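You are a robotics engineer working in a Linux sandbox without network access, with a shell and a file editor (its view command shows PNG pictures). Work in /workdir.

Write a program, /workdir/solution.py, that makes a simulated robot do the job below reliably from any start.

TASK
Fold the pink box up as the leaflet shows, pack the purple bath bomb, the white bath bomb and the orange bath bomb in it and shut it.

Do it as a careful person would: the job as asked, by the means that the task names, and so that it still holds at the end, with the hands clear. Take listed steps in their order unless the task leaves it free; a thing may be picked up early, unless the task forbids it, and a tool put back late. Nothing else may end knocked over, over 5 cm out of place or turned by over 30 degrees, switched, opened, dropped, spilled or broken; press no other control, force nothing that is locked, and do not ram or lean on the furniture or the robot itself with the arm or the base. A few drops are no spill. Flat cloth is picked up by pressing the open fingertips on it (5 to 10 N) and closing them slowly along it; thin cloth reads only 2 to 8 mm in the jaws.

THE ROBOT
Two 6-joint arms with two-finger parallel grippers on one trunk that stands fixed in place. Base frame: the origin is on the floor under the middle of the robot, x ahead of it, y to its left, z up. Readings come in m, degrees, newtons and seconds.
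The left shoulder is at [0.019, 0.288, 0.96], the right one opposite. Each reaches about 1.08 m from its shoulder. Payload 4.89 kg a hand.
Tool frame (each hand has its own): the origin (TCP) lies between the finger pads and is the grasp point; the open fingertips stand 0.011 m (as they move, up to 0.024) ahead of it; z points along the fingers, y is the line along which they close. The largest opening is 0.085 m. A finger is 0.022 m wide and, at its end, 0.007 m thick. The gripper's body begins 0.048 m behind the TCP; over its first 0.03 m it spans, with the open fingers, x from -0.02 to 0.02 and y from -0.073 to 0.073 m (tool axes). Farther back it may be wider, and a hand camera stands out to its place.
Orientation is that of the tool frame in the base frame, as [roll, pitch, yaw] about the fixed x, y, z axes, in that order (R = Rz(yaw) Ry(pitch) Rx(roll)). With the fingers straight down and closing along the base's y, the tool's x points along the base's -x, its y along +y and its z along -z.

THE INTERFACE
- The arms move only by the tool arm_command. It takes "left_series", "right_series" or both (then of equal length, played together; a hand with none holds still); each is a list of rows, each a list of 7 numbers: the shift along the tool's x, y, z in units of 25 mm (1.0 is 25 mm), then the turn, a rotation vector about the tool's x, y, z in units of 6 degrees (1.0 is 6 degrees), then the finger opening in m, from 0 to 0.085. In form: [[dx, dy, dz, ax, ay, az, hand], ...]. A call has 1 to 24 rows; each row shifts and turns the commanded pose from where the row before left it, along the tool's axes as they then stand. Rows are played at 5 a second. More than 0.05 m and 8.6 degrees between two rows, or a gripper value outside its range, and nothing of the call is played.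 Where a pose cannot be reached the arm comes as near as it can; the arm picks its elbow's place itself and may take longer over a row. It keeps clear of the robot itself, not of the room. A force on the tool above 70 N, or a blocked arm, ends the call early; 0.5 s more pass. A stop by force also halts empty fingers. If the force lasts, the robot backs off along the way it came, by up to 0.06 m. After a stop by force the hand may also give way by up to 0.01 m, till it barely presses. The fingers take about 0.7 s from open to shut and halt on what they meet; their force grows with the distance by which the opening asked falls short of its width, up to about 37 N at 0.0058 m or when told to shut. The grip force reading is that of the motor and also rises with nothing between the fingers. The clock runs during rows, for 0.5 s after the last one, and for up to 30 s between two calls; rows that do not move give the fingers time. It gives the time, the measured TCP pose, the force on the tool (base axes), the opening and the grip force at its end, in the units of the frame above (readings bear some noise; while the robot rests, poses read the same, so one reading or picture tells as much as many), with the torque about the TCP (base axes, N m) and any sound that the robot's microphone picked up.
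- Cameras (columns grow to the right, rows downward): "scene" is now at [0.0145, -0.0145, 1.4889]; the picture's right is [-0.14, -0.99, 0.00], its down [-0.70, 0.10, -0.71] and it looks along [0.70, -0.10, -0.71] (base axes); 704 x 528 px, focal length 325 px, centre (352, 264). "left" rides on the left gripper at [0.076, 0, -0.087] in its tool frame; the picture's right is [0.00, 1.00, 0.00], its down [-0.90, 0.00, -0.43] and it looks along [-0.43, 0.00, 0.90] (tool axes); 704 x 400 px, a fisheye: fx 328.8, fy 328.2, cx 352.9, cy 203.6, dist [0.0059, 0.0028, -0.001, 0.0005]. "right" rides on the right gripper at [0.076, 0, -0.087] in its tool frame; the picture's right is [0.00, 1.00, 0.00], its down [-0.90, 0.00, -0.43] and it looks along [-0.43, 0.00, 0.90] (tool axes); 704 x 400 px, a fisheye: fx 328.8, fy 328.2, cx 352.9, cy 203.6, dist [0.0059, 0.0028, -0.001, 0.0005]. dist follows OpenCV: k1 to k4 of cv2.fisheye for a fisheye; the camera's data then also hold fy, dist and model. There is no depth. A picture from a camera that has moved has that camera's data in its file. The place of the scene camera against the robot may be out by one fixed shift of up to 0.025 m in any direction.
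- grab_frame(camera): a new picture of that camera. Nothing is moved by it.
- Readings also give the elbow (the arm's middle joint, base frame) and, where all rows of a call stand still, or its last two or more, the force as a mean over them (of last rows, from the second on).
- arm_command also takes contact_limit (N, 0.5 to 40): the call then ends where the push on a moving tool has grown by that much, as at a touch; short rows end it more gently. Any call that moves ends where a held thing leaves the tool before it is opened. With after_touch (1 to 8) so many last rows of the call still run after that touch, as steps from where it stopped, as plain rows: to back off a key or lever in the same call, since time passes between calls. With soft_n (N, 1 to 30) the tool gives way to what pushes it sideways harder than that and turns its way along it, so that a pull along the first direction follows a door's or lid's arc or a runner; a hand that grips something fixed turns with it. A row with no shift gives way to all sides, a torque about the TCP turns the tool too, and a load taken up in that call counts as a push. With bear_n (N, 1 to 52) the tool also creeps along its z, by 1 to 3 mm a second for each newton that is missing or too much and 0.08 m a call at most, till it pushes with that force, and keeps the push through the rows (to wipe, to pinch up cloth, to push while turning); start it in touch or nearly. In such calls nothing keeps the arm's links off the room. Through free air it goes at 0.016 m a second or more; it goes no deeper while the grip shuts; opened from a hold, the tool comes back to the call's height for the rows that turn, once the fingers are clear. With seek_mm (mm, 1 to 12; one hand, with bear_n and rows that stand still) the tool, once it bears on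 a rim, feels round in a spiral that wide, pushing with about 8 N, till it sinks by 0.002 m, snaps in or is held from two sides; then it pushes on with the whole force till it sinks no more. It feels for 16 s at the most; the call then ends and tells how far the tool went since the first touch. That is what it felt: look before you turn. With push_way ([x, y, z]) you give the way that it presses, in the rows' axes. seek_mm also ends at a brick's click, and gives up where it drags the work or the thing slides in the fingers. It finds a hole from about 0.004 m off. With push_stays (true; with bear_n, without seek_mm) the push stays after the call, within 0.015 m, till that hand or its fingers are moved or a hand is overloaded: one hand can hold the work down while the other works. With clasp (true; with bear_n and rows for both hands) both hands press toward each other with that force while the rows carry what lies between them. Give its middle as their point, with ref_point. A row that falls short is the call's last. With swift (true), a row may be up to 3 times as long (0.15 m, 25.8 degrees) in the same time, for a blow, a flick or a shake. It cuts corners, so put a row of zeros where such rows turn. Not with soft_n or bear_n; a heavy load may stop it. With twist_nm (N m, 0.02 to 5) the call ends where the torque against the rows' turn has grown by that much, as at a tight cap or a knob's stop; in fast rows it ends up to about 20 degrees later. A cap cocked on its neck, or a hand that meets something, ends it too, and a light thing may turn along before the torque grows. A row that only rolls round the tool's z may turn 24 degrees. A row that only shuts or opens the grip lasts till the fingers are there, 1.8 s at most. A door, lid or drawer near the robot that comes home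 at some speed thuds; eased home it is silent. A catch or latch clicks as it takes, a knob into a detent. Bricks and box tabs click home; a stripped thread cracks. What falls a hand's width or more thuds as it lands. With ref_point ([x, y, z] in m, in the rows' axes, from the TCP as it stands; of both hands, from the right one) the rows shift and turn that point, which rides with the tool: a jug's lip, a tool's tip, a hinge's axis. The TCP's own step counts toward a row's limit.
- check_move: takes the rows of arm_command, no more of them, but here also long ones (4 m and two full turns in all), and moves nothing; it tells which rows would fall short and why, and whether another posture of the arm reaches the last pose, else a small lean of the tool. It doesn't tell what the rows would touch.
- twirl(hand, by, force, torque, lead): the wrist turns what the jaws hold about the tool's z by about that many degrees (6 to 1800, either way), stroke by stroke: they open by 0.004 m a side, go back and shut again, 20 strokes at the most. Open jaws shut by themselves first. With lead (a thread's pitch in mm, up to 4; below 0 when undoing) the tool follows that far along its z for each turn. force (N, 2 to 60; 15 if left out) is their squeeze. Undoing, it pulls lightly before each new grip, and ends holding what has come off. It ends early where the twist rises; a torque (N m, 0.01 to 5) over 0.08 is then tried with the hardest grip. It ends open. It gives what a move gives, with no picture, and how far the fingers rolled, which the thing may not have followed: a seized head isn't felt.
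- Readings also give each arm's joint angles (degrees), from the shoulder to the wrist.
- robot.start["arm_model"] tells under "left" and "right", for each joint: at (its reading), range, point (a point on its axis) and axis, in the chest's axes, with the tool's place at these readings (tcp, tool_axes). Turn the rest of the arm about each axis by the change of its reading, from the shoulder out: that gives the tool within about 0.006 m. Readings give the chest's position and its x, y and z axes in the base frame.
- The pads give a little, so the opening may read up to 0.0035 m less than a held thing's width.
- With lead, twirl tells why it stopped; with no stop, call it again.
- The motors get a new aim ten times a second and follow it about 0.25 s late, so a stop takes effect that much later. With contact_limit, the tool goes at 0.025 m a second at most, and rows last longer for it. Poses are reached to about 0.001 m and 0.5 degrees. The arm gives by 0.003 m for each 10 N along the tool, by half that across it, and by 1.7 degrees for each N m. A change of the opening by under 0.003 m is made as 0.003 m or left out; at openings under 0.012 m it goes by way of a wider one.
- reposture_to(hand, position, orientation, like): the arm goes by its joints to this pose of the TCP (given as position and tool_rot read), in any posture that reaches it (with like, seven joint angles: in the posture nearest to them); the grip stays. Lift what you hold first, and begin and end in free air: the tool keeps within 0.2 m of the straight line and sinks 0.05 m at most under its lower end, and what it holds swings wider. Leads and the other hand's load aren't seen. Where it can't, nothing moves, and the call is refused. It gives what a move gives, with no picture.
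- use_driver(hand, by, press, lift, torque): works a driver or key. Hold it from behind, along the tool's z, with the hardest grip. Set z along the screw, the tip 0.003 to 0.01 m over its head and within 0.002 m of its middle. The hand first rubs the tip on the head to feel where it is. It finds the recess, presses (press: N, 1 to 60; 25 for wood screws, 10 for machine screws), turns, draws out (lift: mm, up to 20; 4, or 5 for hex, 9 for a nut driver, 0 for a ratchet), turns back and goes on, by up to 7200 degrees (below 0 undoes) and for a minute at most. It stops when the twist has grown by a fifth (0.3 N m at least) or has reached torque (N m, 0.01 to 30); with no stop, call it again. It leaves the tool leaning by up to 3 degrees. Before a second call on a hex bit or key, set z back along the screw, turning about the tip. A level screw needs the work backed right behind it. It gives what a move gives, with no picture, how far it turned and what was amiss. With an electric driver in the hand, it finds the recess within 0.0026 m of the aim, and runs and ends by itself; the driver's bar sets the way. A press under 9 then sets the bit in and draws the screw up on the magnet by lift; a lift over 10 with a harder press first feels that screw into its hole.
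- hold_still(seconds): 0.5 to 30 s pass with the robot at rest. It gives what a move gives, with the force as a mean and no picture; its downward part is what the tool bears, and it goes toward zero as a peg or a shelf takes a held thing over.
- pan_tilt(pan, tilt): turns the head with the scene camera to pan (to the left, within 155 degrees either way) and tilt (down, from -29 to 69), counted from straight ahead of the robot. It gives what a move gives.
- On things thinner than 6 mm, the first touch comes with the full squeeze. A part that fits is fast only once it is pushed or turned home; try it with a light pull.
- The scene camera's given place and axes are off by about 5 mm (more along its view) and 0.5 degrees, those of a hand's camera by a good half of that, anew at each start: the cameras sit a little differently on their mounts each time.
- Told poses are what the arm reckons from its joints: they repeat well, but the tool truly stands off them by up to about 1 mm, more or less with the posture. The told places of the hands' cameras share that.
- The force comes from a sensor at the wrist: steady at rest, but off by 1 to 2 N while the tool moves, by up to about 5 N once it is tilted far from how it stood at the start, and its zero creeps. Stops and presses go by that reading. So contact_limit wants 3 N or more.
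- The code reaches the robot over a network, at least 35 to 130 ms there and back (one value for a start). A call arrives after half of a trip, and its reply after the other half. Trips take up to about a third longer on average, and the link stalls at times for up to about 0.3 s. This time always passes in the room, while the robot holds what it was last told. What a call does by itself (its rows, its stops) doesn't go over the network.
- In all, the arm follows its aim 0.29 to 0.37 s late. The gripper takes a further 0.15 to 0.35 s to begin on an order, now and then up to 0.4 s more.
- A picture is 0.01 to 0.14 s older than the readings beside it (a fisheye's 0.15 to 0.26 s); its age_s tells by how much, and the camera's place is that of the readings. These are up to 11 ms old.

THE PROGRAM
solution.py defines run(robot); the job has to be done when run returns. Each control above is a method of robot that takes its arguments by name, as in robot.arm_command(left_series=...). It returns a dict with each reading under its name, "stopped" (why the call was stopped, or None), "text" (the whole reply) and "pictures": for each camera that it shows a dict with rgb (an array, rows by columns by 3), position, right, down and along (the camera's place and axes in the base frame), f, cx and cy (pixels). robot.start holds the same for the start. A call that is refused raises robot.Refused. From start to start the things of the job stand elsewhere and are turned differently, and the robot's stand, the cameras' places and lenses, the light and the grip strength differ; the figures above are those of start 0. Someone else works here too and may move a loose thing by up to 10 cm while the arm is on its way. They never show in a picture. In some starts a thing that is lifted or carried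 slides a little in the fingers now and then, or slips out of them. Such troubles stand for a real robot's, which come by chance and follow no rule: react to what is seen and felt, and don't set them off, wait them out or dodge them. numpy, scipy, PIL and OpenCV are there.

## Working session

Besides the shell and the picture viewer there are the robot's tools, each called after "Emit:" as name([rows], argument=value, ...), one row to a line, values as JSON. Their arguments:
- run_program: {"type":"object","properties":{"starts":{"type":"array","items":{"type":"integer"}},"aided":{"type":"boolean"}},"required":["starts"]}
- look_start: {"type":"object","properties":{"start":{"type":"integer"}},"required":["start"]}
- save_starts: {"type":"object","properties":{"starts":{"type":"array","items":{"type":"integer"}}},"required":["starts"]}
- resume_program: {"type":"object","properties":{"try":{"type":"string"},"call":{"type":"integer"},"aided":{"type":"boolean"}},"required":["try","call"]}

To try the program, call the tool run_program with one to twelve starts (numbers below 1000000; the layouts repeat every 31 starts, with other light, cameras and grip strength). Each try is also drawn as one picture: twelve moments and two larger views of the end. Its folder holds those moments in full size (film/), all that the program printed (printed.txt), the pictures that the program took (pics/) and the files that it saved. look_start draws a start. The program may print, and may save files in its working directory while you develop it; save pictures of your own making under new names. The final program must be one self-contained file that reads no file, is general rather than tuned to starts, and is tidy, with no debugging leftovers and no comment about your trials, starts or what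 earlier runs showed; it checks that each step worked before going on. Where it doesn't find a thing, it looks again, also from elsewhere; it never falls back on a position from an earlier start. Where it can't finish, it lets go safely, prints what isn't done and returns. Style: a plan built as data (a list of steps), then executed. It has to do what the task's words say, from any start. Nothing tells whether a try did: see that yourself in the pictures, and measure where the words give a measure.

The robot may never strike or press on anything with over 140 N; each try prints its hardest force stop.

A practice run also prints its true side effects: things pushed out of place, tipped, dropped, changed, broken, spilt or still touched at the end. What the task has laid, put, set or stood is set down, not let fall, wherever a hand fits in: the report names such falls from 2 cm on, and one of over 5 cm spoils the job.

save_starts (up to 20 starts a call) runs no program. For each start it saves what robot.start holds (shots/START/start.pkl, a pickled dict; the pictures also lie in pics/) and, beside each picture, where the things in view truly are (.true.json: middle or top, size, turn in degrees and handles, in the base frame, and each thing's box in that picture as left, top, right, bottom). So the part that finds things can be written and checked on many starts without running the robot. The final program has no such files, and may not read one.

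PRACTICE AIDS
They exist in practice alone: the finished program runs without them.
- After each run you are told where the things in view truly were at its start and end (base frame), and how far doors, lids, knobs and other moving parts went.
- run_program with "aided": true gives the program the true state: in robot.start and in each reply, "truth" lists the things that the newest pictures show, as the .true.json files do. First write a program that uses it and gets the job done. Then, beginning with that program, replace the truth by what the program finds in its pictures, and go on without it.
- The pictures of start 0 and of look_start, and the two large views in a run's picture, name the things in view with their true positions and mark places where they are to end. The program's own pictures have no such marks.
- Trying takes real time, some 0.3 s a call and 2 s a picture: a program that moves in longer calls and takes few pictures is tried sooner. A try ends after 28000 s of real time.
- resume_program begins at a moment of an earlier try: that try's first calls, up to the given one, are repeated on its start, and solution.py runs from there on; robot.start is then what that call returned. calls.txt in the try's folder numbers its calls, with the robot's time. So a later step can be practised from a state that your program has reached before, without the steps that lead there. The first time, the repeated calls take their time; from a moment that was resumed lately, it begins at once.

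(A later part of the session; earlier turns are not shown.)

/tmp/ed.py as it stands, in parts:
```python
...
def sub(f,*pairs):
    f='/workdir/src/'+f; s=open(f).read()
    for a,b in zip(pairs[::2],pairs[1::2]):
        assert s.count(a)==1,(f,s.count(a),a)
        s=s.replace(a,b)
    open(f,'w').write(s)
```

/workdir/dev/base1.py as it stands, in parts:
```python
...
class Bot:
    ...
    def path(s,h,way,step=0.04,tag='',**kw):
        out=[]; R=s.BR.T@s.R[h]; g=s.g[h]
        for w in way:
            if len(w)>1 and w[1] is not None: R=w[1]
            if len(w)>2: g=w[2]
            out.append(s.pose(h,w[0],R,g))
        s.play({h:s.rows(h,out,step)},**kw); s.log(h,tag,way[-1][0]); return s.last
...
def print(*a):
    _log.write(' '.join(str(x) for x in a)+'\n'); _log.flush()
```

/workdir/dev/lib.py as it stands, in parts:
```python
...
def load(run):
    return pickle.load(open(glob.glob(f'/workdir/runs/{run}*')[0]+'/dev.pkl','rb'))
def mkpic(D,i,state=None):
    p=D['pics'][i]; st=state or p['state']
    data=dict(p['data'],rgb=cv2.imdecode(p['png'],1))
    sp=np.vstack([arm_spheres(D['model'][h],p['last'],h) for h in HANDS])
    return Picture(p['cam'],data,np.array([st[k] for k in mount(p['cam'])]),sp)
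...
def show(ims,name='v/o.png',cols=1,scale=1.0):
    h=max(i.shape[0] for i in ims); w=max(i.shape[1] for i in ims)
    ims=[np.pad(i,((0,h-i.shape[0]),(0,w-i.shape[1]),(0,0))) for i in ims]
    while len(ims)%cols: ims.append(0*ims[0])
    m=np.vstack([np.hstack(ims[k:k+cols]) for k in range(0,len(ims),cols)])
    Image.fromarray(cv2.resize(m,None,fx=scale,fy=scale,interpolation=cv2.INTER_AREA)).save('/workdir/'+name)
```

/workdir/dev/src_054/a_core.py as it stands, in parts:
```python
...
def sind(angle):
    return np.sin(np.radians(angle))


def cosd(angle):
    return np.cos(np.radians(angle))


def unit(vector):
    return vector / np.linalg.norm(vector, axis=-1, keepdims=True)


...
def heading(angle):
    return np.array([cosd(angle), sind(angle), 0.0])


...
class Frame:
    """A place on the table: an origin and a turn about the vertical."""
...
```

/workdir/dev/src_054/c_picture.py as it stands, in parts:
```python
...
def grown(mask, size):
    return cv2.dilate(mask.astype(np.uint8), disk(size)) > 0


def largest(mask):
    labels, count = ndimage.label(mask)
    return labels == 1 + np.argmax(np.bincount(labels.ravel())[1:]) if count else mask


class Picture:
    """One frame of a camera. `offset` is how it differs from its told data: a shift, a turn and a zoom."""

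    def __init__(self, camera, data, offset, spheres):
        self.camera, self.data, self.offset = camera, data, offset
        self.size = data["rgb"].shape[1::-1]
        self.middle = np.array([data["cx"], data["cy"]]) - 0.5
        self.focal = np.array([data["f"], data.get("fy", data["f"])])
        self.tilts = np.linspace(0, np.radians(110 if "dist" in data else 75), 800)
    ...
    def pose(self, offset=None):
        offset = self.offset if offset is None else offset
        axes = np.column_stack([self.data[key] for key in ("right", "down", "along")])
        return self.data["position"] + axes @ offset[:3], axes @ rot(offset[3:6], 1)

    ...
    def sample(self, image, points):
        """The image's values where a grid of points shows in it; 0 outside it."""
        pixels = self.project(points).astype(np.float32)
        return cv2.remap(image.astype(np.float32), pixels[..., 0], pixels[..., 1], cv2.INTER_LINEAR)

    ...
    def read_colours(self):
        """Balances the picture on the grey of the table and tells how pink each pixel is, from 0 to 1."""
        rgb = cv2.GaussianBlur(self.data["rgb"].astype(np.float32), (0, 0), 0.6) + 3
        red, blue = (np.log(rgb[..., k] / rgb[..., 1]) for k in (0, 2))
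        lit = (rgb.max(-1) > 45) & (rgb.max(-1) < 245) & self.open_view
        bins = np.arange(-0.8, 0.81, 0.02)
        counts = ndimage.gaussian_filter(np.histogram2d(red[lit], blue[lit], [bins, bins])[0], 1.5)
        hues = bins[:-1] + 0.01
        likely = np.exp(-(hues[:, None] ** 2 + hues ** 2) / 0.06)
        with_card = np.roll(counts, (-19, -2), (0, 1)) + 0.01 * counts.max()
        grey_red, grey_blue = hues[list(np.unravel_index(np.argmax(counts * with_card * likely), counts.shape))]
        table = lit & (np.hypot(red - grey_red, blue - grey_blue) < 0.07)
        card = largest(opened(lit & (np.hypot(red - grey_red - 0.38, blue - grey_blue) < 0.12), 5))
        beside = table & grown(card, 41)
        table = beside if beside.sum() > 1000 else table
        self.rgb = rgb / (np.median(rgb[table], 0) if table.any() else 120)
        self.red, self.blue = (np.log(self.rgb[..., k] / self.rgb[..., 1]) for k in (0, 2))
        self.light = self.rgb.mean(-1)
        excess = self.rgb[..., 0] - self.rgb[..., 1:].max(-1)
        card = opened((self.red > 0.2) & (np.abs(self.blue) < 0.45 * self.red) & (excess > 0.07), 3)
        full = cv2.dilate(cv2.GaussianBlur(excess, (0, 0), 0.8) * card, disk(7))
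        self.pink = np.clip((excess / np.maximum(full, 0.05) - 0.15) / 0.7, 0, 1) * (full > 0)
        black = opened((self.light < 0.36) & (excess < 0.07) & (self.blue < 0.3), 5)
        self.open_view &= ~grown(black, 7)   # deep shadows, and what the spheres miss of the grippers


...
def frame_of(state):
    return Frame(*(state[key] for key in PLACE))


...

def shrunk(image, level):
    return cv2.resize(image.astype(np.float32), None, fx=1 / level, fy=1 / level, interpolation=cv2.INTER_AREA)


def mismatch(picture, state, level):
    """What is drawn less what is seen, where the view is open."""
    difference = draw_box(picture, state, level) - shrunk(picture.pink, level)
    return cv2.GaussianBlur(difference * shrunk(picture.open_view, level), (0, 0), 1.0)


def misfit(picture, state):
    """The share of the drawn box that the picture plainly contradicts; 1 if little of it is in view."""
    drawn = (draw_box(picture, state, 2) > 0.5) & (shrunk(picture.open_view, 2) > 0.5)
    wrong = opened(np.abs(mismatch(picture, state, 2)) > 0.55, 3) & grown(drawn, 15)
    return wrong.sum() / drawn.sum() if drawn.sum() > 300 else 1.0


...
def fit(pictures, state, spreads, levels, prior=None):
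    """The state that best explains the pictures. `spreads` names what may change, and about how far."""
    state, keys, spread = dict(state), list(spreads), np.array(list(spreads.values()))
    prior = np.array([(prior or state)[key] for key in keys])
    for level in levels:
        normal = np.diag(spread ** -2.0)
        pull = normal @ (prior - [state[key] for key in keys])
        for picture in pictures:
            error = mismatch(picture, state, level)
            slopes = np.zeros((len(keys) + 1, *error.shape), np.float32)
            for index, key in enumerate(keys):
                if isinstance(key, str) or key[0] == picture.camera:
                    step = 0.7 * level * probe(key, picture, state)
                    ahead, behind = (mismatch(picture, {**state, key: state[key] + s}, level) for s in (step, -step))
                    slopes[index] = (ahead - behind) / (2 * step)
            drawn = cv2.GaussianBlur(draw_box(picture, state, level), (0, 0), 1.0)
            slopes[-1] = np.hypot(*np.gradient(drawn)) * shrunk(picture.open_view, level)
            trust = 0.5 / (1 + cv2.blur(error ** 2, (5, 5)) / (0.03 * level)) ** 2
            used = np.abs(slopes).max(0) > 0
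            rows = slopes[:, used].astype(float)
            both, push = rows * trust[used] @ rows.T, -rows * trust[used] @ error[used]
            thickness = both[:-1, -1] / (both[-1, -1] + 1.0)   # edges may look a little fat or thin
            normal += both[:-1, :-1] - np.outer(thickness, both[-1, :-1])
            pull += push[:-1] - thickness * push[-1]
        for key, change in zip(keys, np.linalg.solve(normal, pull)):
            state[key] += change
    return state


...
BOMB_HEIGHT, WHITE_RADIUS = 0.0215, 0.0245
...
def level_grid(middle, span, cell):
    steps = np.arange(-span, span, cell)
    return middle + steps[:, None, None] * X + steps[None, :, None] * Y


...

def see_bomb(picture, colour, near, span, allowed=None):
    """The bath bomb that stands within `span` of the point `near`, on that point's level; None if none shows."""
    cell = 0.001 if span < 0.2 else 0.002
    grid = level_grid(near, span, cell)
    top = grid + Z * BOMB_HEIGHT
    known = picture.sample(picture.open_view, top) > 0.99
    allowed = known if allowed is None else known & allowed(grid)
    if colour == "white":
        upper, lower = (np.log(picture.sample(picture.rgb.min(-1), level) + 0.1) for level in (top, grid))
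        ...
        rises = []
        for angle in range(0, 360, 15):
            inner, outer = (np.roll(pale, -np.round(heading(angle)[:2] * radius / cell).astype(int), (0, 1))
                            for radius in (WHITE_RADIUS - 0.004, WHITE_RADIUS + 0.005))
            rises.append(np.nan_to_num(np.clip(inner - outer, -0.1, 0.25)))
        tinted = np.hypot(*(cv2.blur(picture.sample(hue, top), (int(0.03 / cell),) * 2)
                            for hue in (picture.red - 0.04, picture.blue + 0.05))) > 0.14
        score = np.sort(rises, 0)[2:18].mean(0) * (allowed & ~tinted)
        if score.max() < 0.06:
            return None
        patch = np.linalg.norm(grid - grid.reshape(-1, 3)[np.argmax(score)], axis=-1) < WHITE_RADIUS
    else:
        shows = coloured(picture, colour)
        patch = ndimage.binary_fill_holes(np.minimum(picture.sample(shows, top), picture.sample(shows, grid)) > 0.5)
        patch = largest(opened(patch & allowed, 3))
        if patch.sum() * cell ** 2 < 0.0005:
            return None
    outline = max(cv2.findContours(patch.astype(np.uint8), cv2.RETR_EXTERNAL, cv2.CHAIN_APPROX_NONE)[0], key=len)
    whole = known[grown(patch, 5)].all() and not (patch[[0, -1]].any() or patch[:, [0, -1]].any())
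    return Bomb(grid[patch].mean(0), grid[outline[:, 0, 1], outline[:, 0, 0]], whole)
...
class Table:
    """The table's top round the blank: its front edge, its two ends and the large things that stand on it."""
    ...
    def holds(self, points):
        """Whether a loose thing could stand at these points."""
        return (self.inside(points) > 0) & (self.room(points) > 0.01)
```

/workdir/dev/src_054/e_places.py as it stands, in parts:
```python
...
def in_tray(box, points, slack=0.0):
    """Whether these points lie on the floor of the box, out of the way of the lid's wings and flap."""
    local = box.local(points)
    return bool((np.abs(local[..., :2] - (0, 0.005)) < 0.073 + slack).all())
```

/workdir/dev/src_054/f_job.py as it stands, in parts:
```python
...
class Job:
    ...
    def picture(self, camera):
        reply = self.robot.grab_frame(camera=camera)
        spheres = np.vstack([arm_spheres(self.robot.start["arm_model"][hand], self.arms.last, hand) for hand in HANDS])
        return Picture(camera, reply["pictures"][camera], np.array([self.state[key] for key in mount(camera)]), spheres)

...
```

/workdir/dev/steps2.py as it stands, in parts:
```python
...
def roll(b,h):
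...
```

```bash
cd /workdir; ./lg 054_start9 210 236 | cut -c1-150 | grep -v "^ \* bombs"; python3 - <<'E'
import pickle,numpy as np
np.set_printoptions(precision=3,suppress=True)
d=pickle.load(open('runs/054_start8/dev.pkl','rb'))
for p in d['pics']:
    t=p['truth'].get('purple bath bomb')
    if t: print(p['call'],p['cam'],t['centre'],t['yaw'], p['bombs'].get('purple',[0])[0])
E
```

```text
#### /workdir/runs/054_start9
== 14 pack the orange bath bomb (call 210, real 831s)
  211 530s view<find r[204.8 -106.9 115.2] F[-0.8 0.3 0.8] g0
  213 534s travel<park r[-185.0 -456.7 339.9] F[0.5 -0.7 0.0] g0
  215 539s view<find r[204.4 -104.6 115.0] F[-0.2 0.1 1.3] g0
  217 542s travel<park r[-182.9 -458.9 340.4] F[-0.0 -0.3 0.1] g0
  219 547s view<find r[192.4 -93.7 111.5] F[-0.2 -0.1 1.3] g0
  221 550s view<find r[204.3 -105.0 114.3] F[0.1 -0.0 0.9] g0
  223 554s travel<park r[-184.3 -457.4 338.7] F[-0.2 -0.3 -0.2] g0
  225 558s view<find r[204.0 -106.0 115.6] F[-0.2 -0.2 1.0] g0
  227 562s travel<park r[-183.1 -458.6 338.1] F[-0.1 -0.1 0.3] g0
  229 567s view<find r[191.7 -94.3 111.1] F[-0.4 0.0 1.0] g0
 * pick orange az260 lean-38 w42
  231 573s travel<pick r[220.0 -92.0 43.9] F[-1.4 -1.4 1.5] g54
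  232 575s pick<set_aside r[219.7 -91.9 10.9] F[-0.6 -0.6 1.5] g54
  233 577s pick<set_aside r[219.9 -91.0 10.0] F[-0.8 -1.6 2.2] g43
 * carry to [135.4 -203.2 0.0] az255
  234 579s carry<set_aside r[136.9 -195.5 48.0] F[-1.0 -1.0 1.2] g43
  235 582s set_down<set_aside l[-166.6 263.2 339.4] F[-0.4 0.2 -0.5] g0 r[137.3 -195.2 10.2] F[-1.4 -1.4 1.8] g43  TOUCH2r
  236 584s set_down<set_aside r[137.1 -196.1 11.4] F[-1.5 -1.2 1.5] g52
2 scene [0.543, 0.004, 0.75] -113.0 0
4 left [0.543, 0.004, 0.75] -113.0 0
6 left [0.543, 0.004, 0.75] -113.0 0
9 left [0.543, 0.004, 0.75] -113.0 0
15 right [0.543, 0.004, 0.75] -113.0 0
17 right [0.543, 0.004, 0.75] -113.0 0
19 right [0.543, 0.004, 0.75] -113.0 0
21 scene [0.543, 0.004, 0.75] -113.0 0
22 scene [0.543, 0.004, 0.75] -113.0 0
28 left [0.543, 0.004, 0.75] -113.0 [0.537 0.006 0.739]
41 left [0.543, 0.004, 0.75] -113.0 [0.537 0.006 0.739]
54 left [0.543, 0.004, 0.75] -113.0 [0.537 0.006 0.739]
62 left [0.543, 0.004, 0.75] -113.0 [0.537 0.006 0.739]
70 left [0.543, 0.004, 0.75] -113.0 [0.537 0.006 0.739]
78 left [0.543, 0.004, 0.75] -113.0 [0.537 0.006 0.739]
88 left [0.543, 0.004, 0.75] -113.0 [0.537 0.006 0.739]
96 left [0.543, 0.004, 0.75] -113.0 [0.537 0.006 0.739]
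105 right [0.543, 0.004, 0.75] -113.0 [0.537 0.006 0.739]
113 right [0.458, 0.015, 0.75] -112.0 [0.537 0.006 0.739]
124 right [0.458, 0.015, 0.75] -112.0 [0.537 0.006 0.739]
128 right [0.458, 0.015, 0.75] -112.0 [0.537 0.006 0.739]
145 left [0.458, 0.015, 0.75] -112.0 [0.537 0.006 0.739]
155 left [0.458, 0.015, 0.75] -112.0 [0.537 0.006 0.739]
165 left [0.458, 0.015, 0.75] -112.0 [0.537 0.006 0.739]
175 left [0.458, 0.015, 0.75] -112.0 [0.537 0.006 0.739]
185 left [0.458, 0.015, 0.75] -112.0 [0.537 0.006 0.739]
187 scene [0.458, 0.015, 0.75] -112.0 [0.537 0.006 0.739]
193 left [0.458, 0.015, 0.75] -112.0 [0.452 0.017 0.739]
205 left [0.458, 0.015, 0.75] -112.0 [0.452 0.017 0.739]
218 left [0.458, 0.015, 0.75] -112.0 [0.452 0.017 0.739]
231 left [0.458, 0.015, 0.75] -112.0 [0.452 0.017 0.739]
235 right [0.458, 0.015, 0.75] -112.0 [0.452 0.017 0.739]
241 right [0.77, -0.029, 0.819] -135.0 [0.452 0.017 0.739]
246 right [0.771, -0.028, 0.753] -135.0 [ 0.767 -0.023  0.742]
248 right [0.771, -0.028, 0.753] -135.0 [ 0.768 -0.023  0.742]
254 right [0.771, -0.028, 0.753] -135.0 [ 0.768 -0.023  0.742]
259 right [0.771, -0.028, 0.753] -135.0 [ 0.768 -0.025  0.742]
261 right [0.771, -0.028, 0.753] -135.0 [ 0.768 -0.024  0.742]
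267 right [0.771, -0.028, 0.753] -135.0 [ 0.768 -0.024  0.742]
272 right [0.771, -0.028, 0.753] -135.0 [ 0.768 -0.024  0.742]
278 left [0.771, -0.028, 0.753] -135.0 [ 0.768 -0.024  0.742]
287 left [0.771, -0.029, 0.754] -135.0 [ 0.768 -0.024  0.742]
301 left [0.772, -0.029, 0.753] -135.0 [ 0.768 -0.024  0.742]
```

```bash
cd /workdir; cat dev/lib.py; cat dev/ob.py; cat dev/ed.py
```

```text
import sys,pickle,json,glob,time,os
exec(''.join(open(f).read() for f in sorted(glob.glob('/workdir/src/[a-y]_*.py'))))
from PIL import Image
np.set_printoptions(precision=4,suppress=True,linewidth=180)
def state0():
    s={n:0.0 for n in PANELS}; s.update({k:0.0 for c in ('scene','left','right') for k in mount(c)}); s.update(dict.fromkeys(PLACE,0.0)); return s
def startpic(s,c='scene'):
    st=pickle.load(open(f'/workdir/shots/{s}/start.pkl','rb'))
    sp=np.vstack([arm_spheres(st['arm_model'][h],st,h) for h in HANDS])
    t=json.load(open(glob.glob(f'/workdir/shots/{s}/pics/*scene.true.json')[0])); t=t['things'] if isinstance(t,dict) else t
    return Picture(c,st['pictures'][c],np.zeros(7),sp),{k['name']:k for k in t}
def load(run):
    return pickle.load(open(glob.glob(f'/workdir/runs/{run}*')[0]+'/dev.pkl','rb'))
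def mkpic(D,i,state=None):
    p=D['pics'][i]; st=state or p['state']
    data=dict(p['data'],rgb=cv2.imdecode(p['png'],1))
    sp=np.vstack([arm_spheres(D['model'][h],p['last'],h) for h in HANDS])
    return Picture(p['cam'],data,np.array([st[k] for k in mount(p['cam'])]),sp)
def overlay(p,state):
    im=p.data['rgb'].copy(); d=draw_box(p,state,1)>0.5
    e=d&~cv2.erode(d.astype(np.uint8),np.ones((3,3))).astype(bool); im[e]=(0,255,0); im[~p.open_view]//=2
    m=mismatch(p,state,1); v=np.dstack([np.clip(m,0,1)*255,p.pink*90,np.clip(-m,0,1)*255]).astype(np.uint8)
    return np.hstack([im,v])
def show(ims,name='v/o.png',cols=1,scale=1.0):
    h=max(i.shape[0] for i in ims); w=max(i.shape[1] for i in ims)
    ims=[np.pad(i,((0,h-i.shape[0]),(0,w-i.shape[1]),(0,0))) for i in ims]
    while len(ims)%cols: ims.append(0*ims[0])
    m=np.vstack([np.hstack(ims[k:k+cols]) for k in range(0,len(ims),cols)])
    Image.fromarray(cv2.resize(m,None,fx=scale,fy=scale,interpolation=cv2.INTER_AREA)).save('/workdir/'+name)
exec(open('/workdir/dev/lib.py').read())
# ob.py run call,call : bombs as seen (green) and true middle (red)
D=load(sys.argv[1]); P=D['pics']; ims=[]
for c in map(int,sys.argv[2].split(',')):
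    i=min(range(len(P)),key=lambda k:abs(P[k]['call']-c)); p=mkpic(D,i); im=p.data['rgb'].copy(); im[~p.open_view]//=2
    for col,b in P[i]['bombs'].items():
        b=Bomb(*b); r=see_bomb(p,col,b.middle,0.14); t=P[i]['truth'].get(col+' bath bomb')
        if r:
            cv2.polylines(im,[np.round(p.project(r.outline+Z*BOMB_HEIGHT)*16).astype(np.int32)],True,(0,255,0),1,shift=4)
            print(c,col,r.whole,t and (np.round((r.middle-t['centre'])*1000),t['size'],t['yaw']))
        if t: cv2.circle(im,tuple(np.round(p.project(np.array(t['centre'])+Z*0.011)).astype(int)),2,(255,0,0),-1)
    m=np.dstack([coloured(p,'orange')*255,p.pink*100,coloured(p,'purple')*255]).astype(np.uint8)
    ims.append(np.hstack([im,m]))
show(ims)
import sys
def sub(f,*pairs):
    f='/workdir/src/'+f; s=open(f).read()
    for a,b in zip(pairs[::2],pairs[1::2]):
        assert s.count(a)==1,(f,s.count(a),a)
        s=s.replace(a,b)
    open(f,'w').write(s)
```

```bash
cd /workdir; python3 dev/ob.py 054_start9 212,220,230
```

```text
212 purple False (array([ 13.,   7., -11.]), [0.054, 0.066, 0.021], -65.0)
212 white False (array([108., 117., -12.]), [0.049, 0.049, 0.022], -149.0)
212 orange False (array([ -2.,  -1., -11.]), [0.063, 0.043, 0.021], 85.0)
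220 purple True (array([ -8.,  -2., -11.]), [0.054, 0.066, 0.021], -65.0)
220 white True (array([ -4.,   1., -12.]), [0.049, 0.049, 0.022], -149.0)
220 orange True (array([ -2.,  -1., -11.]), [0.063, 0.043, 0.021], 85.0)
230 purple True (array([ -8.,  -2., -11.]), [0.054, 0.066, 0.021], -65.0)
230 white True (array([ -4.,   1., -12.]), [0.049, 0.049, 0.022], -149.0)
230 orange True (array([ -2.,  -1., -11.]), [0.063, 0.043, 0.021], 85.0)
```

View /workdir/v/o.png

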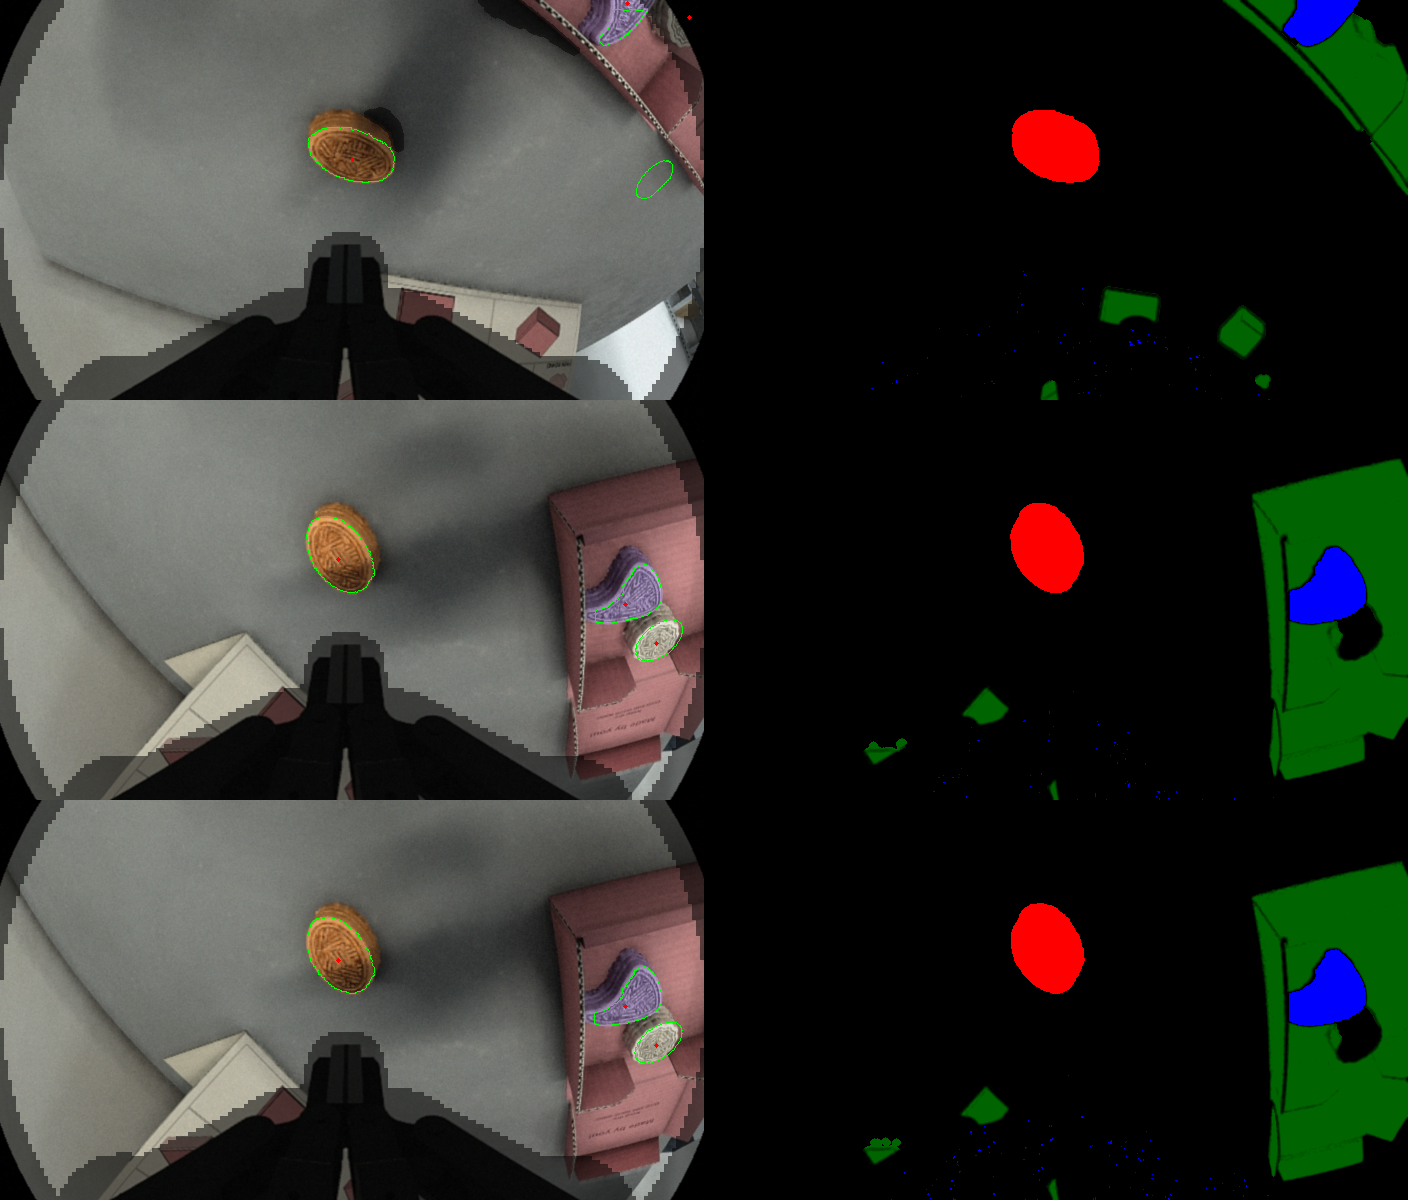

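```bash
cd /workdir; cat > dev/ws.py <<'E'
exec(open('/workdir/dev/lib.py').read())
def wscore(picture, near, span):
    cell = 0.001 if span < 0.2 else 0.002
    grid = level_grid(near, span, cell); top = grid + Z * BOMB_HEIGHT
    known = picture.sample(picture.open_view, top) > 0.99
    upper, lower = (np.log(picture.sample(picture.rgb.min(-1), level) + 0.1) for level in (top, grid))
    pale = np.where(known, cv2.GaussianBlur((upper + np.minimum(upper, lower)) / 2, (0, 0), 0.0015 / cell), np.nan)
    rises = []
    for angle in range(0, 360, 15):
        inner, outer = (np.roll(pale, -np.round(heading(angle)[:2] * radius / cell).astype(int), (0, 1)) for radius in (WHITE_RADIUS - 0.004, WHITE_RADIUS + 0.005))
        rises.append(np.nan_to_num(np.clip(inner - outer, -0.1, 0.25)))
    tinted = np.hypot(*(cv2.blur(picture.sample(hue, top), (int(0.03 / cell),) * 2) for hue in (picture.red - 0.04, picture.blue + 0.05))) > 0.14
    return grid, np.sort(rises, 0)[2:18].mean(0) * (known & ~tinted)
from multiprocessing import Pool
def one(run):
    D=load(run); out=[]; sv=list(D['saves'].values())[-1]; t=sv['table']
    if not t: return out
    T=Table.__new__(Table); T.__dict__.update(t,frame=Frame(*t['frame'])); last=None
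    for i,P in enumerate(D['pics']):
        w=P['truth'].get('white bath bomb')
        if w: last=np.array(w['centre'])
        if last is None or P['call']<20 or P['carrying']: continue
        p=mkpic(D,i); near=last-Z*0.011
        steep=unit(p.pose()[0]-near)[2]
        if P['cam']!='scene' and steep<0.6: continue
        g,s=wscore(p,near,0.65 if P['cam']=='scene' else 0.14); s=s*T.holds(g); d=np.linalg.norm(g-near,axis=-1)
        vis=p.sample(p.open_view,(near+Z*0.02)[None,None])[0,0]>0.9
        out.append((run,P['call'],P['cam'],bool(w),bool(vis),round(steep,2),round(float(s[d<0.012].max()),3),round(float(s[d>0.03].max()),3),in_tray(frame_of(P['state']),near)))
    return out
runs=[os.path.basename(r) for r in sorted(glob.glob('/workdir/runs/05[34]*'))]
with Pool(8) as pool: R=[x for o in pool.map(one,runs) for x in o]
for cam in ('scene','hand'):
    S=[r for r in R if (r[2]=='scene')==(cam=='scene')]
    print(cam,len(S),'true',np.sort([r[6] for r in S if r[3] and r[4]])[:25]); print(' false',np.sort([r[7] for r in S])[::-1][:25])
print([r for r in R if r[3] and r[4] and r[6]<0.12])
E
nproc; python3 dev/ws.py
```

```text
2
scene 36 true [0.02  0.031 0.042 0.056 0.063 0.146 0.147 0.158 0.175 0.179 0.183 0.196 0.197 0.198 0.211 0.211 0.211 0.216 0.22  0.224 0.227 0.23  0.234 0.235 0.238]
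 false [0.19  0.169 0.165 0.163 0.153 0.15  0.149 0.148 0.145 0.144 0.143 0.143 0.139 0.134 0.123 0.12  0.118 0.117 0.115 0.108 0.108 0.107 0.106 0.104 0.1  ]
hand 167 true [-0.    -0.    -0.    -0.    -0.    -0.    -0.    -0.    -0.     0.035  0.043  0.044  0.048  0.056  0.062  0.073  0.078  0.078  0.087  0.089  0.107  0.112  0.121  0.129  0.136]
 false [0.153 0.151 0.148 0.144 0.144 0.143 0.142 0.141 0.134 0.134 0.131 0.122 0.122 0.121 0.121 0.12  0.119 0.118 0.118 0.117 0.113 0.113 0.113 0.112 0.112]
[('053_start0', 290, 'left', True, True, np.float64(0.97), -0.0, 0.073, True), ('053_start1', 21, 'scene', True, True, np.float64(0.65), 0.042, 0.19, False), ('053_start1', 102, 'left', True, True, np.float64(0.65), 0.112, 0.068, False), ('053_start1', 264, 'left', True, True, np.float64(0.97), -0.0, 0.072, True), ('053_start3', 58, 'left', True, True, np.float64(0.63), 0.062, 0.071, False), ('053_start3', 71, 'left', True, True, np.float64(0.63), 0.044, 0.084, False), ('053_start3', 84, 'left', True, True, np.float64(0.63), 0.048, 0.058, False), ('053_start3', 90, 'left', True, True, np.float64(0.63), 0.056, 0.076, False), ('053_start3', 98, 'left', True, True, np.float64(0.63), 0.043, 0.078, False), ('053_start3', 106, 'left', True, True, np.float64(0.63), 0.078, 0.088, False), ('053_start3', 284, 'left', True, True, np.float64(0.97), -0.0, 0.081, True), ('053_start6', 21, 'scene', True, True, np.float64(0.75), 0.056, 0.091, False), ('053_start9', 21, 'scene', True, True, np.float64(0.63), 0.02, 0.163, False), ('054_start17', 48, 'left', True, True, np.float64(0.61), 0.035, 0.063, False), ('054_start17', 201, 'left', True, True, np.float64(0.61), 0.073, 0.031, False), ('054_start17', 213, 'left', True, True, np.float64(0.61), 0.087, 0.033, False), ('054_start17', 239, 'left',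 True, True, np.float64(0.61), 0.089, 0.032, False), ('054_start17', 309, 'left', True, True, np.float64(0.97), -0.0, 0.065, True), ('054_start2', 128, 'left', True, True, np.float64(0.63), 0.107, 0.081, False), ('054_start2', 270, 'right', True, True, np.float64(0.68), 0.078, 0.095, True), ('054_start2', 321, 'left', True, True, np.float64(0.97), -0.0, 0.084, True), ('054_start4', 241, 'left', True, True, np.float64(0.97), -0.0, 0.103, True), ('054_start6', 21, 'scene', True, True, np.float64(0.75), 0.063, 0.094, False), ('054_start6', 288, 'left', True, True, np.float64(0.97), -0.0, 0.072, True), ('054_start8', 301, 'left', True, True, np.float64(0.97), -0.0, 0.134, True), ('054_start9', 21, 'scene', True, True, np.float64(0.63), 0.031, 0.165, False), ('054_start9', 278, 'left', True, True, np.float64(0.97), -0.0, 0.095, True)]
```

```bash
cd /workdir; cat > dev/ws2.py <<'E'
exec(open('/workdir/dev/ws.py').read().split('from multiprocessing')[0])
def one(run):
    D=load(run); out=[]; sv=list(D['saves'].values())[-1]; t=sv['table']
    if not t: return out
    T=Table.__new__(Table); T.__dict__.update(t,frame=Frame(*t['frame'])); last=None
    for i,P in enumerate(D['pics']):
        w=P['truth'].get('white bath bomb')
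        if w: last=np.array(w['centre'])
        if last is None or P['call']<22 or P['carrying'] or P['state']['lid']>50: continue
        p=mkpic(D,i); near=last-Z*0.011
        steep=unit(p.pose()[0]-near)[2]
        if P['cam']!='scene' and steep<0.6: continue
        g,s=wscore(p,near,0.65 if P['cam']=='scene' else 0.14); s=s*T.holds(g); d=np.linalg.norm(g-near,axis=-1)
        vis=p.sample(p.open_view,(near+Z*0.02)[None,None])[0,0]>0.9
        for kind,m in (('T',d<0.012),('F',d>0.03)):
            if kind=='T' and not (w and vis): continue
            k=np.argmax(np.where(m,s,-9)); c=g.reshape(-1,3)[k]
            crop=p.sample(p.rgb,level_grid(c,0.045,0.001)+Z*BOMB_HEIGHT)
            out.append((kind,run,P['call'],P['cam'],float(s.ravel()[k]),crop))
    return out
runs=[os.path.basename(r) for r in sorted(glob.glob('/workdir/runs/05[34]*'))]
from multiprocessing import Pool
with Pool(2) as pool: R=[x for o in pool.map(one,runs) for x in o]
pickle.dump(R,open('/tmp/ws.pkl','wb'))
def tile(r):
    im=np.clip(r[5]*120,0,255).astype(np.uint8).copy(); cv2.putText(im,f'{r[3][0]}{r[4]:.2f}',(1,10),0,0.4,(255,255,0)); return im
T_=sorted([r for r in R if r[0]=='T'],key=lambda r:r[4]); F=sorted([r for r in R if r[0]=='F'],key=lambda r:-r[4])
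show([tile(r) for r in T_[:30]+T_[30::4][:30]+F[:60]],cols=15)
E
python3 dev/ws2.py
```

```text
(no output)
```

View /workdir/v/o.png

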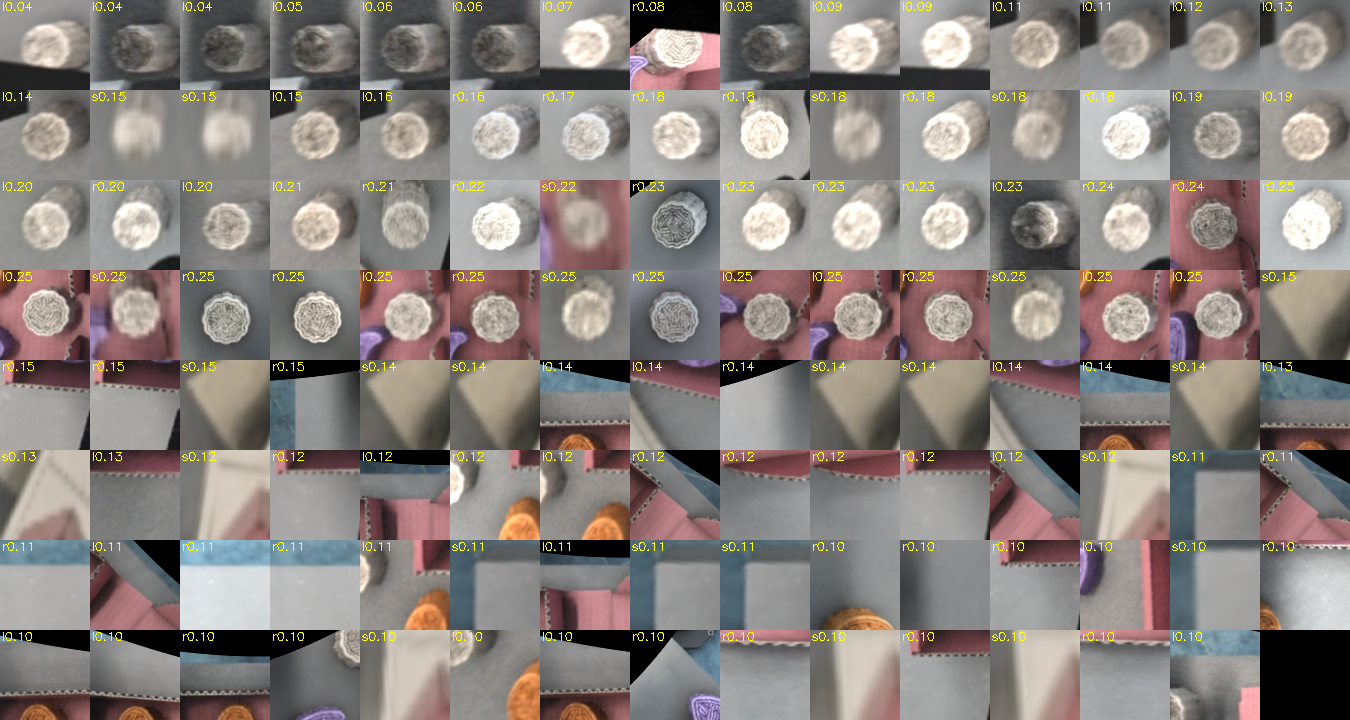

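```bash
cd /workdir; cat > dev/ws3.py <<'E'
exec(open('/workdir/dev/lib.py').read())
R=pickle.load(open('/tmp/ws.pkl','rb'))
yy,xx=np.mgrid[:90,:90]-45; rr=np.hypot(yy,xx)
def feat(c):
    l=np.log(c.min(-1)+0.1); g=lambda s:cv2.GaussianBlur(l,(0,0),s)
    t=np.abs(g(0.8)-g(2.5)); tex=np.median(t[rr<19])
    p=g(1.5); ri=np.array([np.clip(p[45+int(round(20.5*cosd(a))),45+int(round(20.5*sind(a)))]-p[45+int(round(29.5*cosd(a))),45+int(round(29.5*sind(a)))],-.1,.25) for a in range(0,360,15)])
    s=np.sort(ri); return tex,s[2:18].mean(),s[4:12].mean()
for cam in 'sh':
  for kind in 'TF':
    F=np.array([(*feat(r[5]),r[4]) for r in R if r[0]==kind and (r[3]=='scene')==(cam=='s')])
    print(cam,kind,len(F)); 
    for k,n in enumerate(('tex','a','b','score')): print('   ',n,np.percentile(F[:,k],[0,3,10,50,90,97,100]))
E
python3 dev/ws3.py
```

```text
s T 24
    tex [0.0064 0.0078 0.0089 0.0141 0.0199 0.0213 0.0213]
    a [0.1943 0.196  0.2331 0.2491 0.25   0.25   0.25  ]
    b [0.1874 0.1887 0.2335 0.25   0.25   0.25   0.25  ]
    score [0.1464 0.1469 0.1803 0.2286 0.25   0.25   0.25  ]
s F 24
    tex [0.0012 0.0015 0.0019 0.0026 0.0038 0.0044 0.0049]
    a [0.0226 0.0254 0.0476 0.1026 0.1182 0.1294 0.1322]
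    b [0.005  0.0055 0.0175 0.0318 0.0717 0.0781 0.0812]
    score [0.09   0.0902 0.0941 0.1084 0.1446 0.1507 0.1529]
h T 120
    tex [0.015  0.0187 0.0204 0.0295 0.041  0.0467 0.0501]
    a [0.1203 0.1717 0.223  0.25   0.25   0.25   0.25  ]
    b [0.0781 0.1534 0.2192 0.25   0.25   0.25   0.25  ]
    score [0.0351 0.0529 0.1112 0.2343 0.25   0.25   0.25  ]
h F 158
    tex [0.0012 0.0019 0.0022 0.0038 0.0087 0.0108 0.0203]
    a [-0.0446  0.0023  0.0077  0.0391  0.1121  0.1774  0.1884]
    b [-0.0523 -0.0039 -0.0016  0.0108  0.0592  0.1558  0.1801]
    score [0.0052 0.0148 0.0319 0.075  0.1182 0.1436 0.1529]
```

```bash
cd /workdir; python3 - <<'E'
exec(open('/workdir/dev/ed.py').read())
sub('c_picture.py',
'''        self.open_view &= ~grown(black, 7)   # deep shadows, and what the spheres miss of the grippers
''','''        self.black = grown(black, 7)   # deep shadows, and what the spheres miss of the grippers

    def weights(self, level):
        """How far each pixel tells about the box, `level` times smaller."""
        return shrunk(self.open_view & ~self.black, level)
''',
'''def shrunk(image, level):
    return cv2.resize(image.astype(np.float32), None, fx=1 / level, fy=1 / level, interpolation=cv2.INTER_AREA)


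''','',
'''class Picture:''','''def shrunk(image, level):
    return cv2.resize(image.astype(np.float32), None, fx=1 / level, fy=1 / level, interpolation=cv2.INTER_AREA)


class Picture:''',
'difference * shrunk(picture.open_view, level)','difference * picture.weights(level)',
'(shrunk(picture.open_view, 2) > 0.5)','(picture.weights(2) > 0.5)',
'np.hypot(*np.gradient(drawn)) * shrunk(picture.open_view, level)','np.hypot(*np.gradient(drawn)) * picture.weights(level)',
'''def see_bomb(picture, colour, near, span, allowed=None):''','''def whiteness(picture, grid, cell, known):
    """For each point of the grid, how much it looks like the middle of a pale, patterned disk that stands there."""
    def smooth(image, width):
        return cv2.GaussianBlur(image, (0, 0), width / cell)

    top = grid + Z * BOMB_HEIGHT
    upper, lower = (np.log(picture.sample(picture.rgb.min(-1), level) + 0.1) for level in (top, grid))
    pale = np.where(known, smooth((2 * upper + np.minimum(upper, lower)) / 3, 0.0015), np.nan)
    rises = []
    for angle in range(0, 360, 15):
        inner, outer = (np.roll(pale, -np.round(heading(angle)[:2] * radius / cell).astype(int), (0, 1))
                        for radius in (WHITE_RADIUS - 0.004, WHITE_RADIUS + 0.005))
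        rises.append(np.nan_to_num(np.clip(inner - outer, -0.1, 0.25)))
    face = (int(0.03 / cell),) * 2
    grain = np.abs(smooth(upper, 0.0008) - smooth(upper, 0.0025)) > (0.006 if picture.camera == "scene" else 0.013)
    tint = np.hypot(*(cv2.blur(picture.sample(hue, top), face) for hue in (picture.red - 0.04, picture.blue + 0.05)))
    return np.sort(rises, 0)[2:18].mean(0) * (tint < 0.14) * (cv2.blur(grain.astype(np.float32), face) > 0.45)


def see_bomb(picture, colour, near, span, allowed=None):''')
s=open('/workdir/src/c_picture.py').read()
a=s.index('        upper, lower = (np.log(picture.sample(picture.rgb.min(-1), level) + 0.1) for level in (top, grid))\n        pale = np.where(known, cv2'); b=s.index('        if score.max() < 0.06')
s=s[:a]+'        score = whiteness(picture, grid, cell, known) * allowed\n'+s[b:]
open('/workdir/src/c_picture.py','w').write(s)
s=open('/workdir/dev/ws.py').read()
a=s.index('    upper, lower'); b=s.index('from multi')
s=s[:a]+'    return grid, whiteness(picture,grid,cell,known)*known\n'+s[b:]
s=s.replace("P['call']<20 or P['carrying']","P['call']<22 or P['carrying'] or P['state']['lid']>50").replace('Pool(8)','Pool(2)').replace("in_tray(frame_of(P['state']),near)))","in_tray(frame_of(P['state']),near),np.linalg.norm((g.reshape(-1,3)[np.argmax(s)]-near)[:2])*1000))")
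s+="\nprint('pos err',np.percentile([r[9] for r in R if r[2]=='right' and r[6]>0.12],[10,50,90,100]), [r for r in R if r[7]>0.09])"
open('/workdir/dev/ws.py','w').write(s)
E
python3 dev/ws.py
```

```text
scene 24 true [0.163 0.165 0.202 0.21  0.213 0.224 0.231 0.231 0.234 0.234 0.234 0.239 0.241 0.246 0.247 0.25  0.25  0.25  0.25  0.25  0.25  0.25  0.25  0.25 ]
 false [0.123 0.117 0.115 0.112 0.111 0.111 0.107 0.098 0.087 0.086 0.085 0.085 0.084 0.083 0.082 0.081 0.079 0.074 0.074 0.071 0.069 0.068 0.068 0.059]
hand 158 true [0.051 0.054 0.058 0.062 0.071 0.078 0.086 0.094 0.098 0.11  0.118 0.182 0.198 0.198 0.199 0.2   0.203 0.204 0.204 0.206 0.211 0.211 0.213 0.215 0.217]
 false [0.128 0.117 0.095 0.095 0.092 0.092 0.089 0.088 0.086 0.086 0.085 0.085 0.084 0.081 0.081 0.079 0.077 0.076 0.076 0.076 0.073 0.07  0.069 0.068 0.066]
[('053_start3', 58, 'left', True, True, np.float64(0.63), 0.071, 0.046, False, np.float64(23.08679276123053)), ('053_start3', 71, 'left', True, True, np.float64(0.63), 0.054, 0.04, False, np.float64(18.248287590894765)), ('053_start3', 84, 'left', True, True, np.float64(0.63), 0.058, 0.053, False, np.float64(19.235384061671454)), ('053_start3', 90, 'left', True, True, np.float64(0.63), 0.078, 0.045, False, np.float64(5.000000000000026)), ('053_start3', 98, 'left', True, True, np.float64(0.63), 0.051, 0.041, False, np.float64(17.262676501632175)), ('053_start3', 106, 'left', True, True, np.float64(0.63), 0.094, 0.037, False, np.float64(4.472135954999633)), ('054_start17', 48, 'left', True, True, np.float64(0.61), 0.062, 0.005, False, np.float64(4.472135954999533)), ('054_start17', 201, 'left', True, True, np.float64(0.61), 0.098, 0.0, False, np.float64(4.000000000000115)), ('054_start17', 213, 'left', True, True, np.float64(0.61), 0.11, 0.002, False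, np.float64(2.000000000000113)), ('054_start17', 239, 'left', True, True, np.float64(0.61), 0.118, 0.0, False, np.float64(2.828427124746192)), ('054_start2', 270, 'right', True, True, np.float64(0.68), 0.086, 0.011, True, np.float64(2.2360679774998413))]
pos err [2.     3.1623 5.     5.3852] [('053_start3', 260, 'left', True, True, np.float64(0.92), 0.25, 0.095, True, np.float64(3.162277660168242)), ('053_start3', 270, 'left', True, True, np.float64(0.92), 0.25, 0.117, True, np.float64(2.8284271247460357)), ('053_start8', 22, 'scene', True, True, np.float64(0.81), 0.25, 0.123, False, np.float64(2.8284271247461925)), ('053_start8', 66, 'scene', True, True, np.float64(0.81), 0.25, 0.111, False, np.float64(2.8284271247461925)), ('053_start8', 78, 'scene', True, True, np.float64(0.81), 0.25, 0.115, False, np.float64(2.8284271247461925)), ('053_start8', 110, 'scene', True, True, np.float64(0.81), 0.25, 0.111, False, np.float64(2.8284271247461925)), ('053_start8', 122, 'scene', True, True, np.float64(0.81), 0.25, 0.117, False, np.float64(2.000000000000557)), ('054_start17', 22, 'scene', True, True, np.float64(0.67), 0.247, 0.098, False, np.float64(1.9999999999994467)), ('054_start2', 186, 'left', True, True, np.float64(0.7), 0.236, 0.092, False, np.float64(2.2360679774997423)), ('054_start2', 298, 'left', True, True, np.float64(0.92), 0.25, 0.128, True, np.float64(3.6055512754638386)), ('054_start2', 307, 'left', True, True, np.float64(0.92), 0.25, 0.095, True, np.float64(3.162277660168242)), ('054_start8', 22, 'scene', True, True, np.float64(0.81), 0.25, 0.112, False, np.float64(2.8284271247461925)), ('054_start8', 187, 'scene', True, True, np.float64(0.81), 0.25, 0.107, False, np.float64(2.8284271247461925)), ('054_start9', 250, 'right', True, True, np.float64(0.94), 0.25,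 0.092, True, np.float64(4.123105625617529))]
```

```bash
cd /workdir; python3 - <<'E'
exec(open('/workdir/dev/ed.py').read())
sub('c_picture.py',
'''        if score.max() < 0.06:
            return None
        patch = np.linalg.norm(grid - grid.reshape(-1, 3)[np.argmax(score)], axis=-1) < WHITE_RADIUS
''','''        score *= score > np.where(np.linalg.norm(grid - near, axis=-1) < 0.015, 0.06, 0.135)
        if not score.any():
            return None
        peak = largest(score > 0.95 * score.max())
        patch = np.linalg.norm(grid - grid[peak].mean(0), axis=-1) < WHITE_RADIUS
''')
E
cat > dev/wb.py <<'E'
exec(open('/workdir/dev/lib.py').read())
def one(run):
    D=load(run); out=[]
    for i,P in enumerate(D['pics']):
        w=P['truth'].get('white bath bomb')
        if not w or P['call']<22 or P['carrying'] or P['cam']!='right': continue
        p=mkpic(D,i); near=np.array(w['centre'])-Z*0.011; st=unit(p.pose()[0]-near)[2]
        if st<0.65: continue
        b=see_bomb(p,'white',near+(0.01,0.01,0),0.14)
        out.append((*((b.middle-near)[:2]*1000 if b else (99,99)),st,b.whole if b else 0))
    return out
runs=[os.path.basename(r) for r in sorted(glob.glob('/workdir/runs/05[34]*'))]
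from multiprocessing import Pool
with Pool(2) as pool: R=np.array([x for o in pool.map(one,runs) for x in o],float)
W=R[R[:,3]>0]; print(len(R),len(W),W[:,:2].mean(0),np.percentile(np.hypot(W[:,0],W[:,1]),[10,50,90,100])); print(R[np.hypot(R[:,0],R[:,1])>3])
E
python3 dev/wb.py
```

```text
76 58 [-0.8504  0.4145] [0.8536 1.5079 2.4354 3.8182]
[[99.     99.      0.7293  0.    ]
 [-3.7386 -0.6557  0.7114  1.    ]
 [-3.7953 -0.4173  0.7127  1.    ]
 [-3.1801 -1.0858  0.7125  0.    ]
 [99.     99.      0.6684  0.    ]
 [99.     99.      0.672   0.    ]
 [99.     99.      0.6709  0.    ]
 [99.     99.      0.7473  0.    ]
 [99.     99.      0.6802  0.    ]
 [99.     99.      0.6839  0.    ]
 [ 3.     -2.      0.6681  0.    ]
 [99.     99.      0.8182  0.    ]
 [ 3.487   3.      0.9496  0.    ]
 [ 2.5     1.6862  0.7066  1.    ]
 [99.     99.      0.922   0.    ]
 [99.     99.      0.7988  0.    ]
 [99.     99.      0.7531  0.    ]]
```

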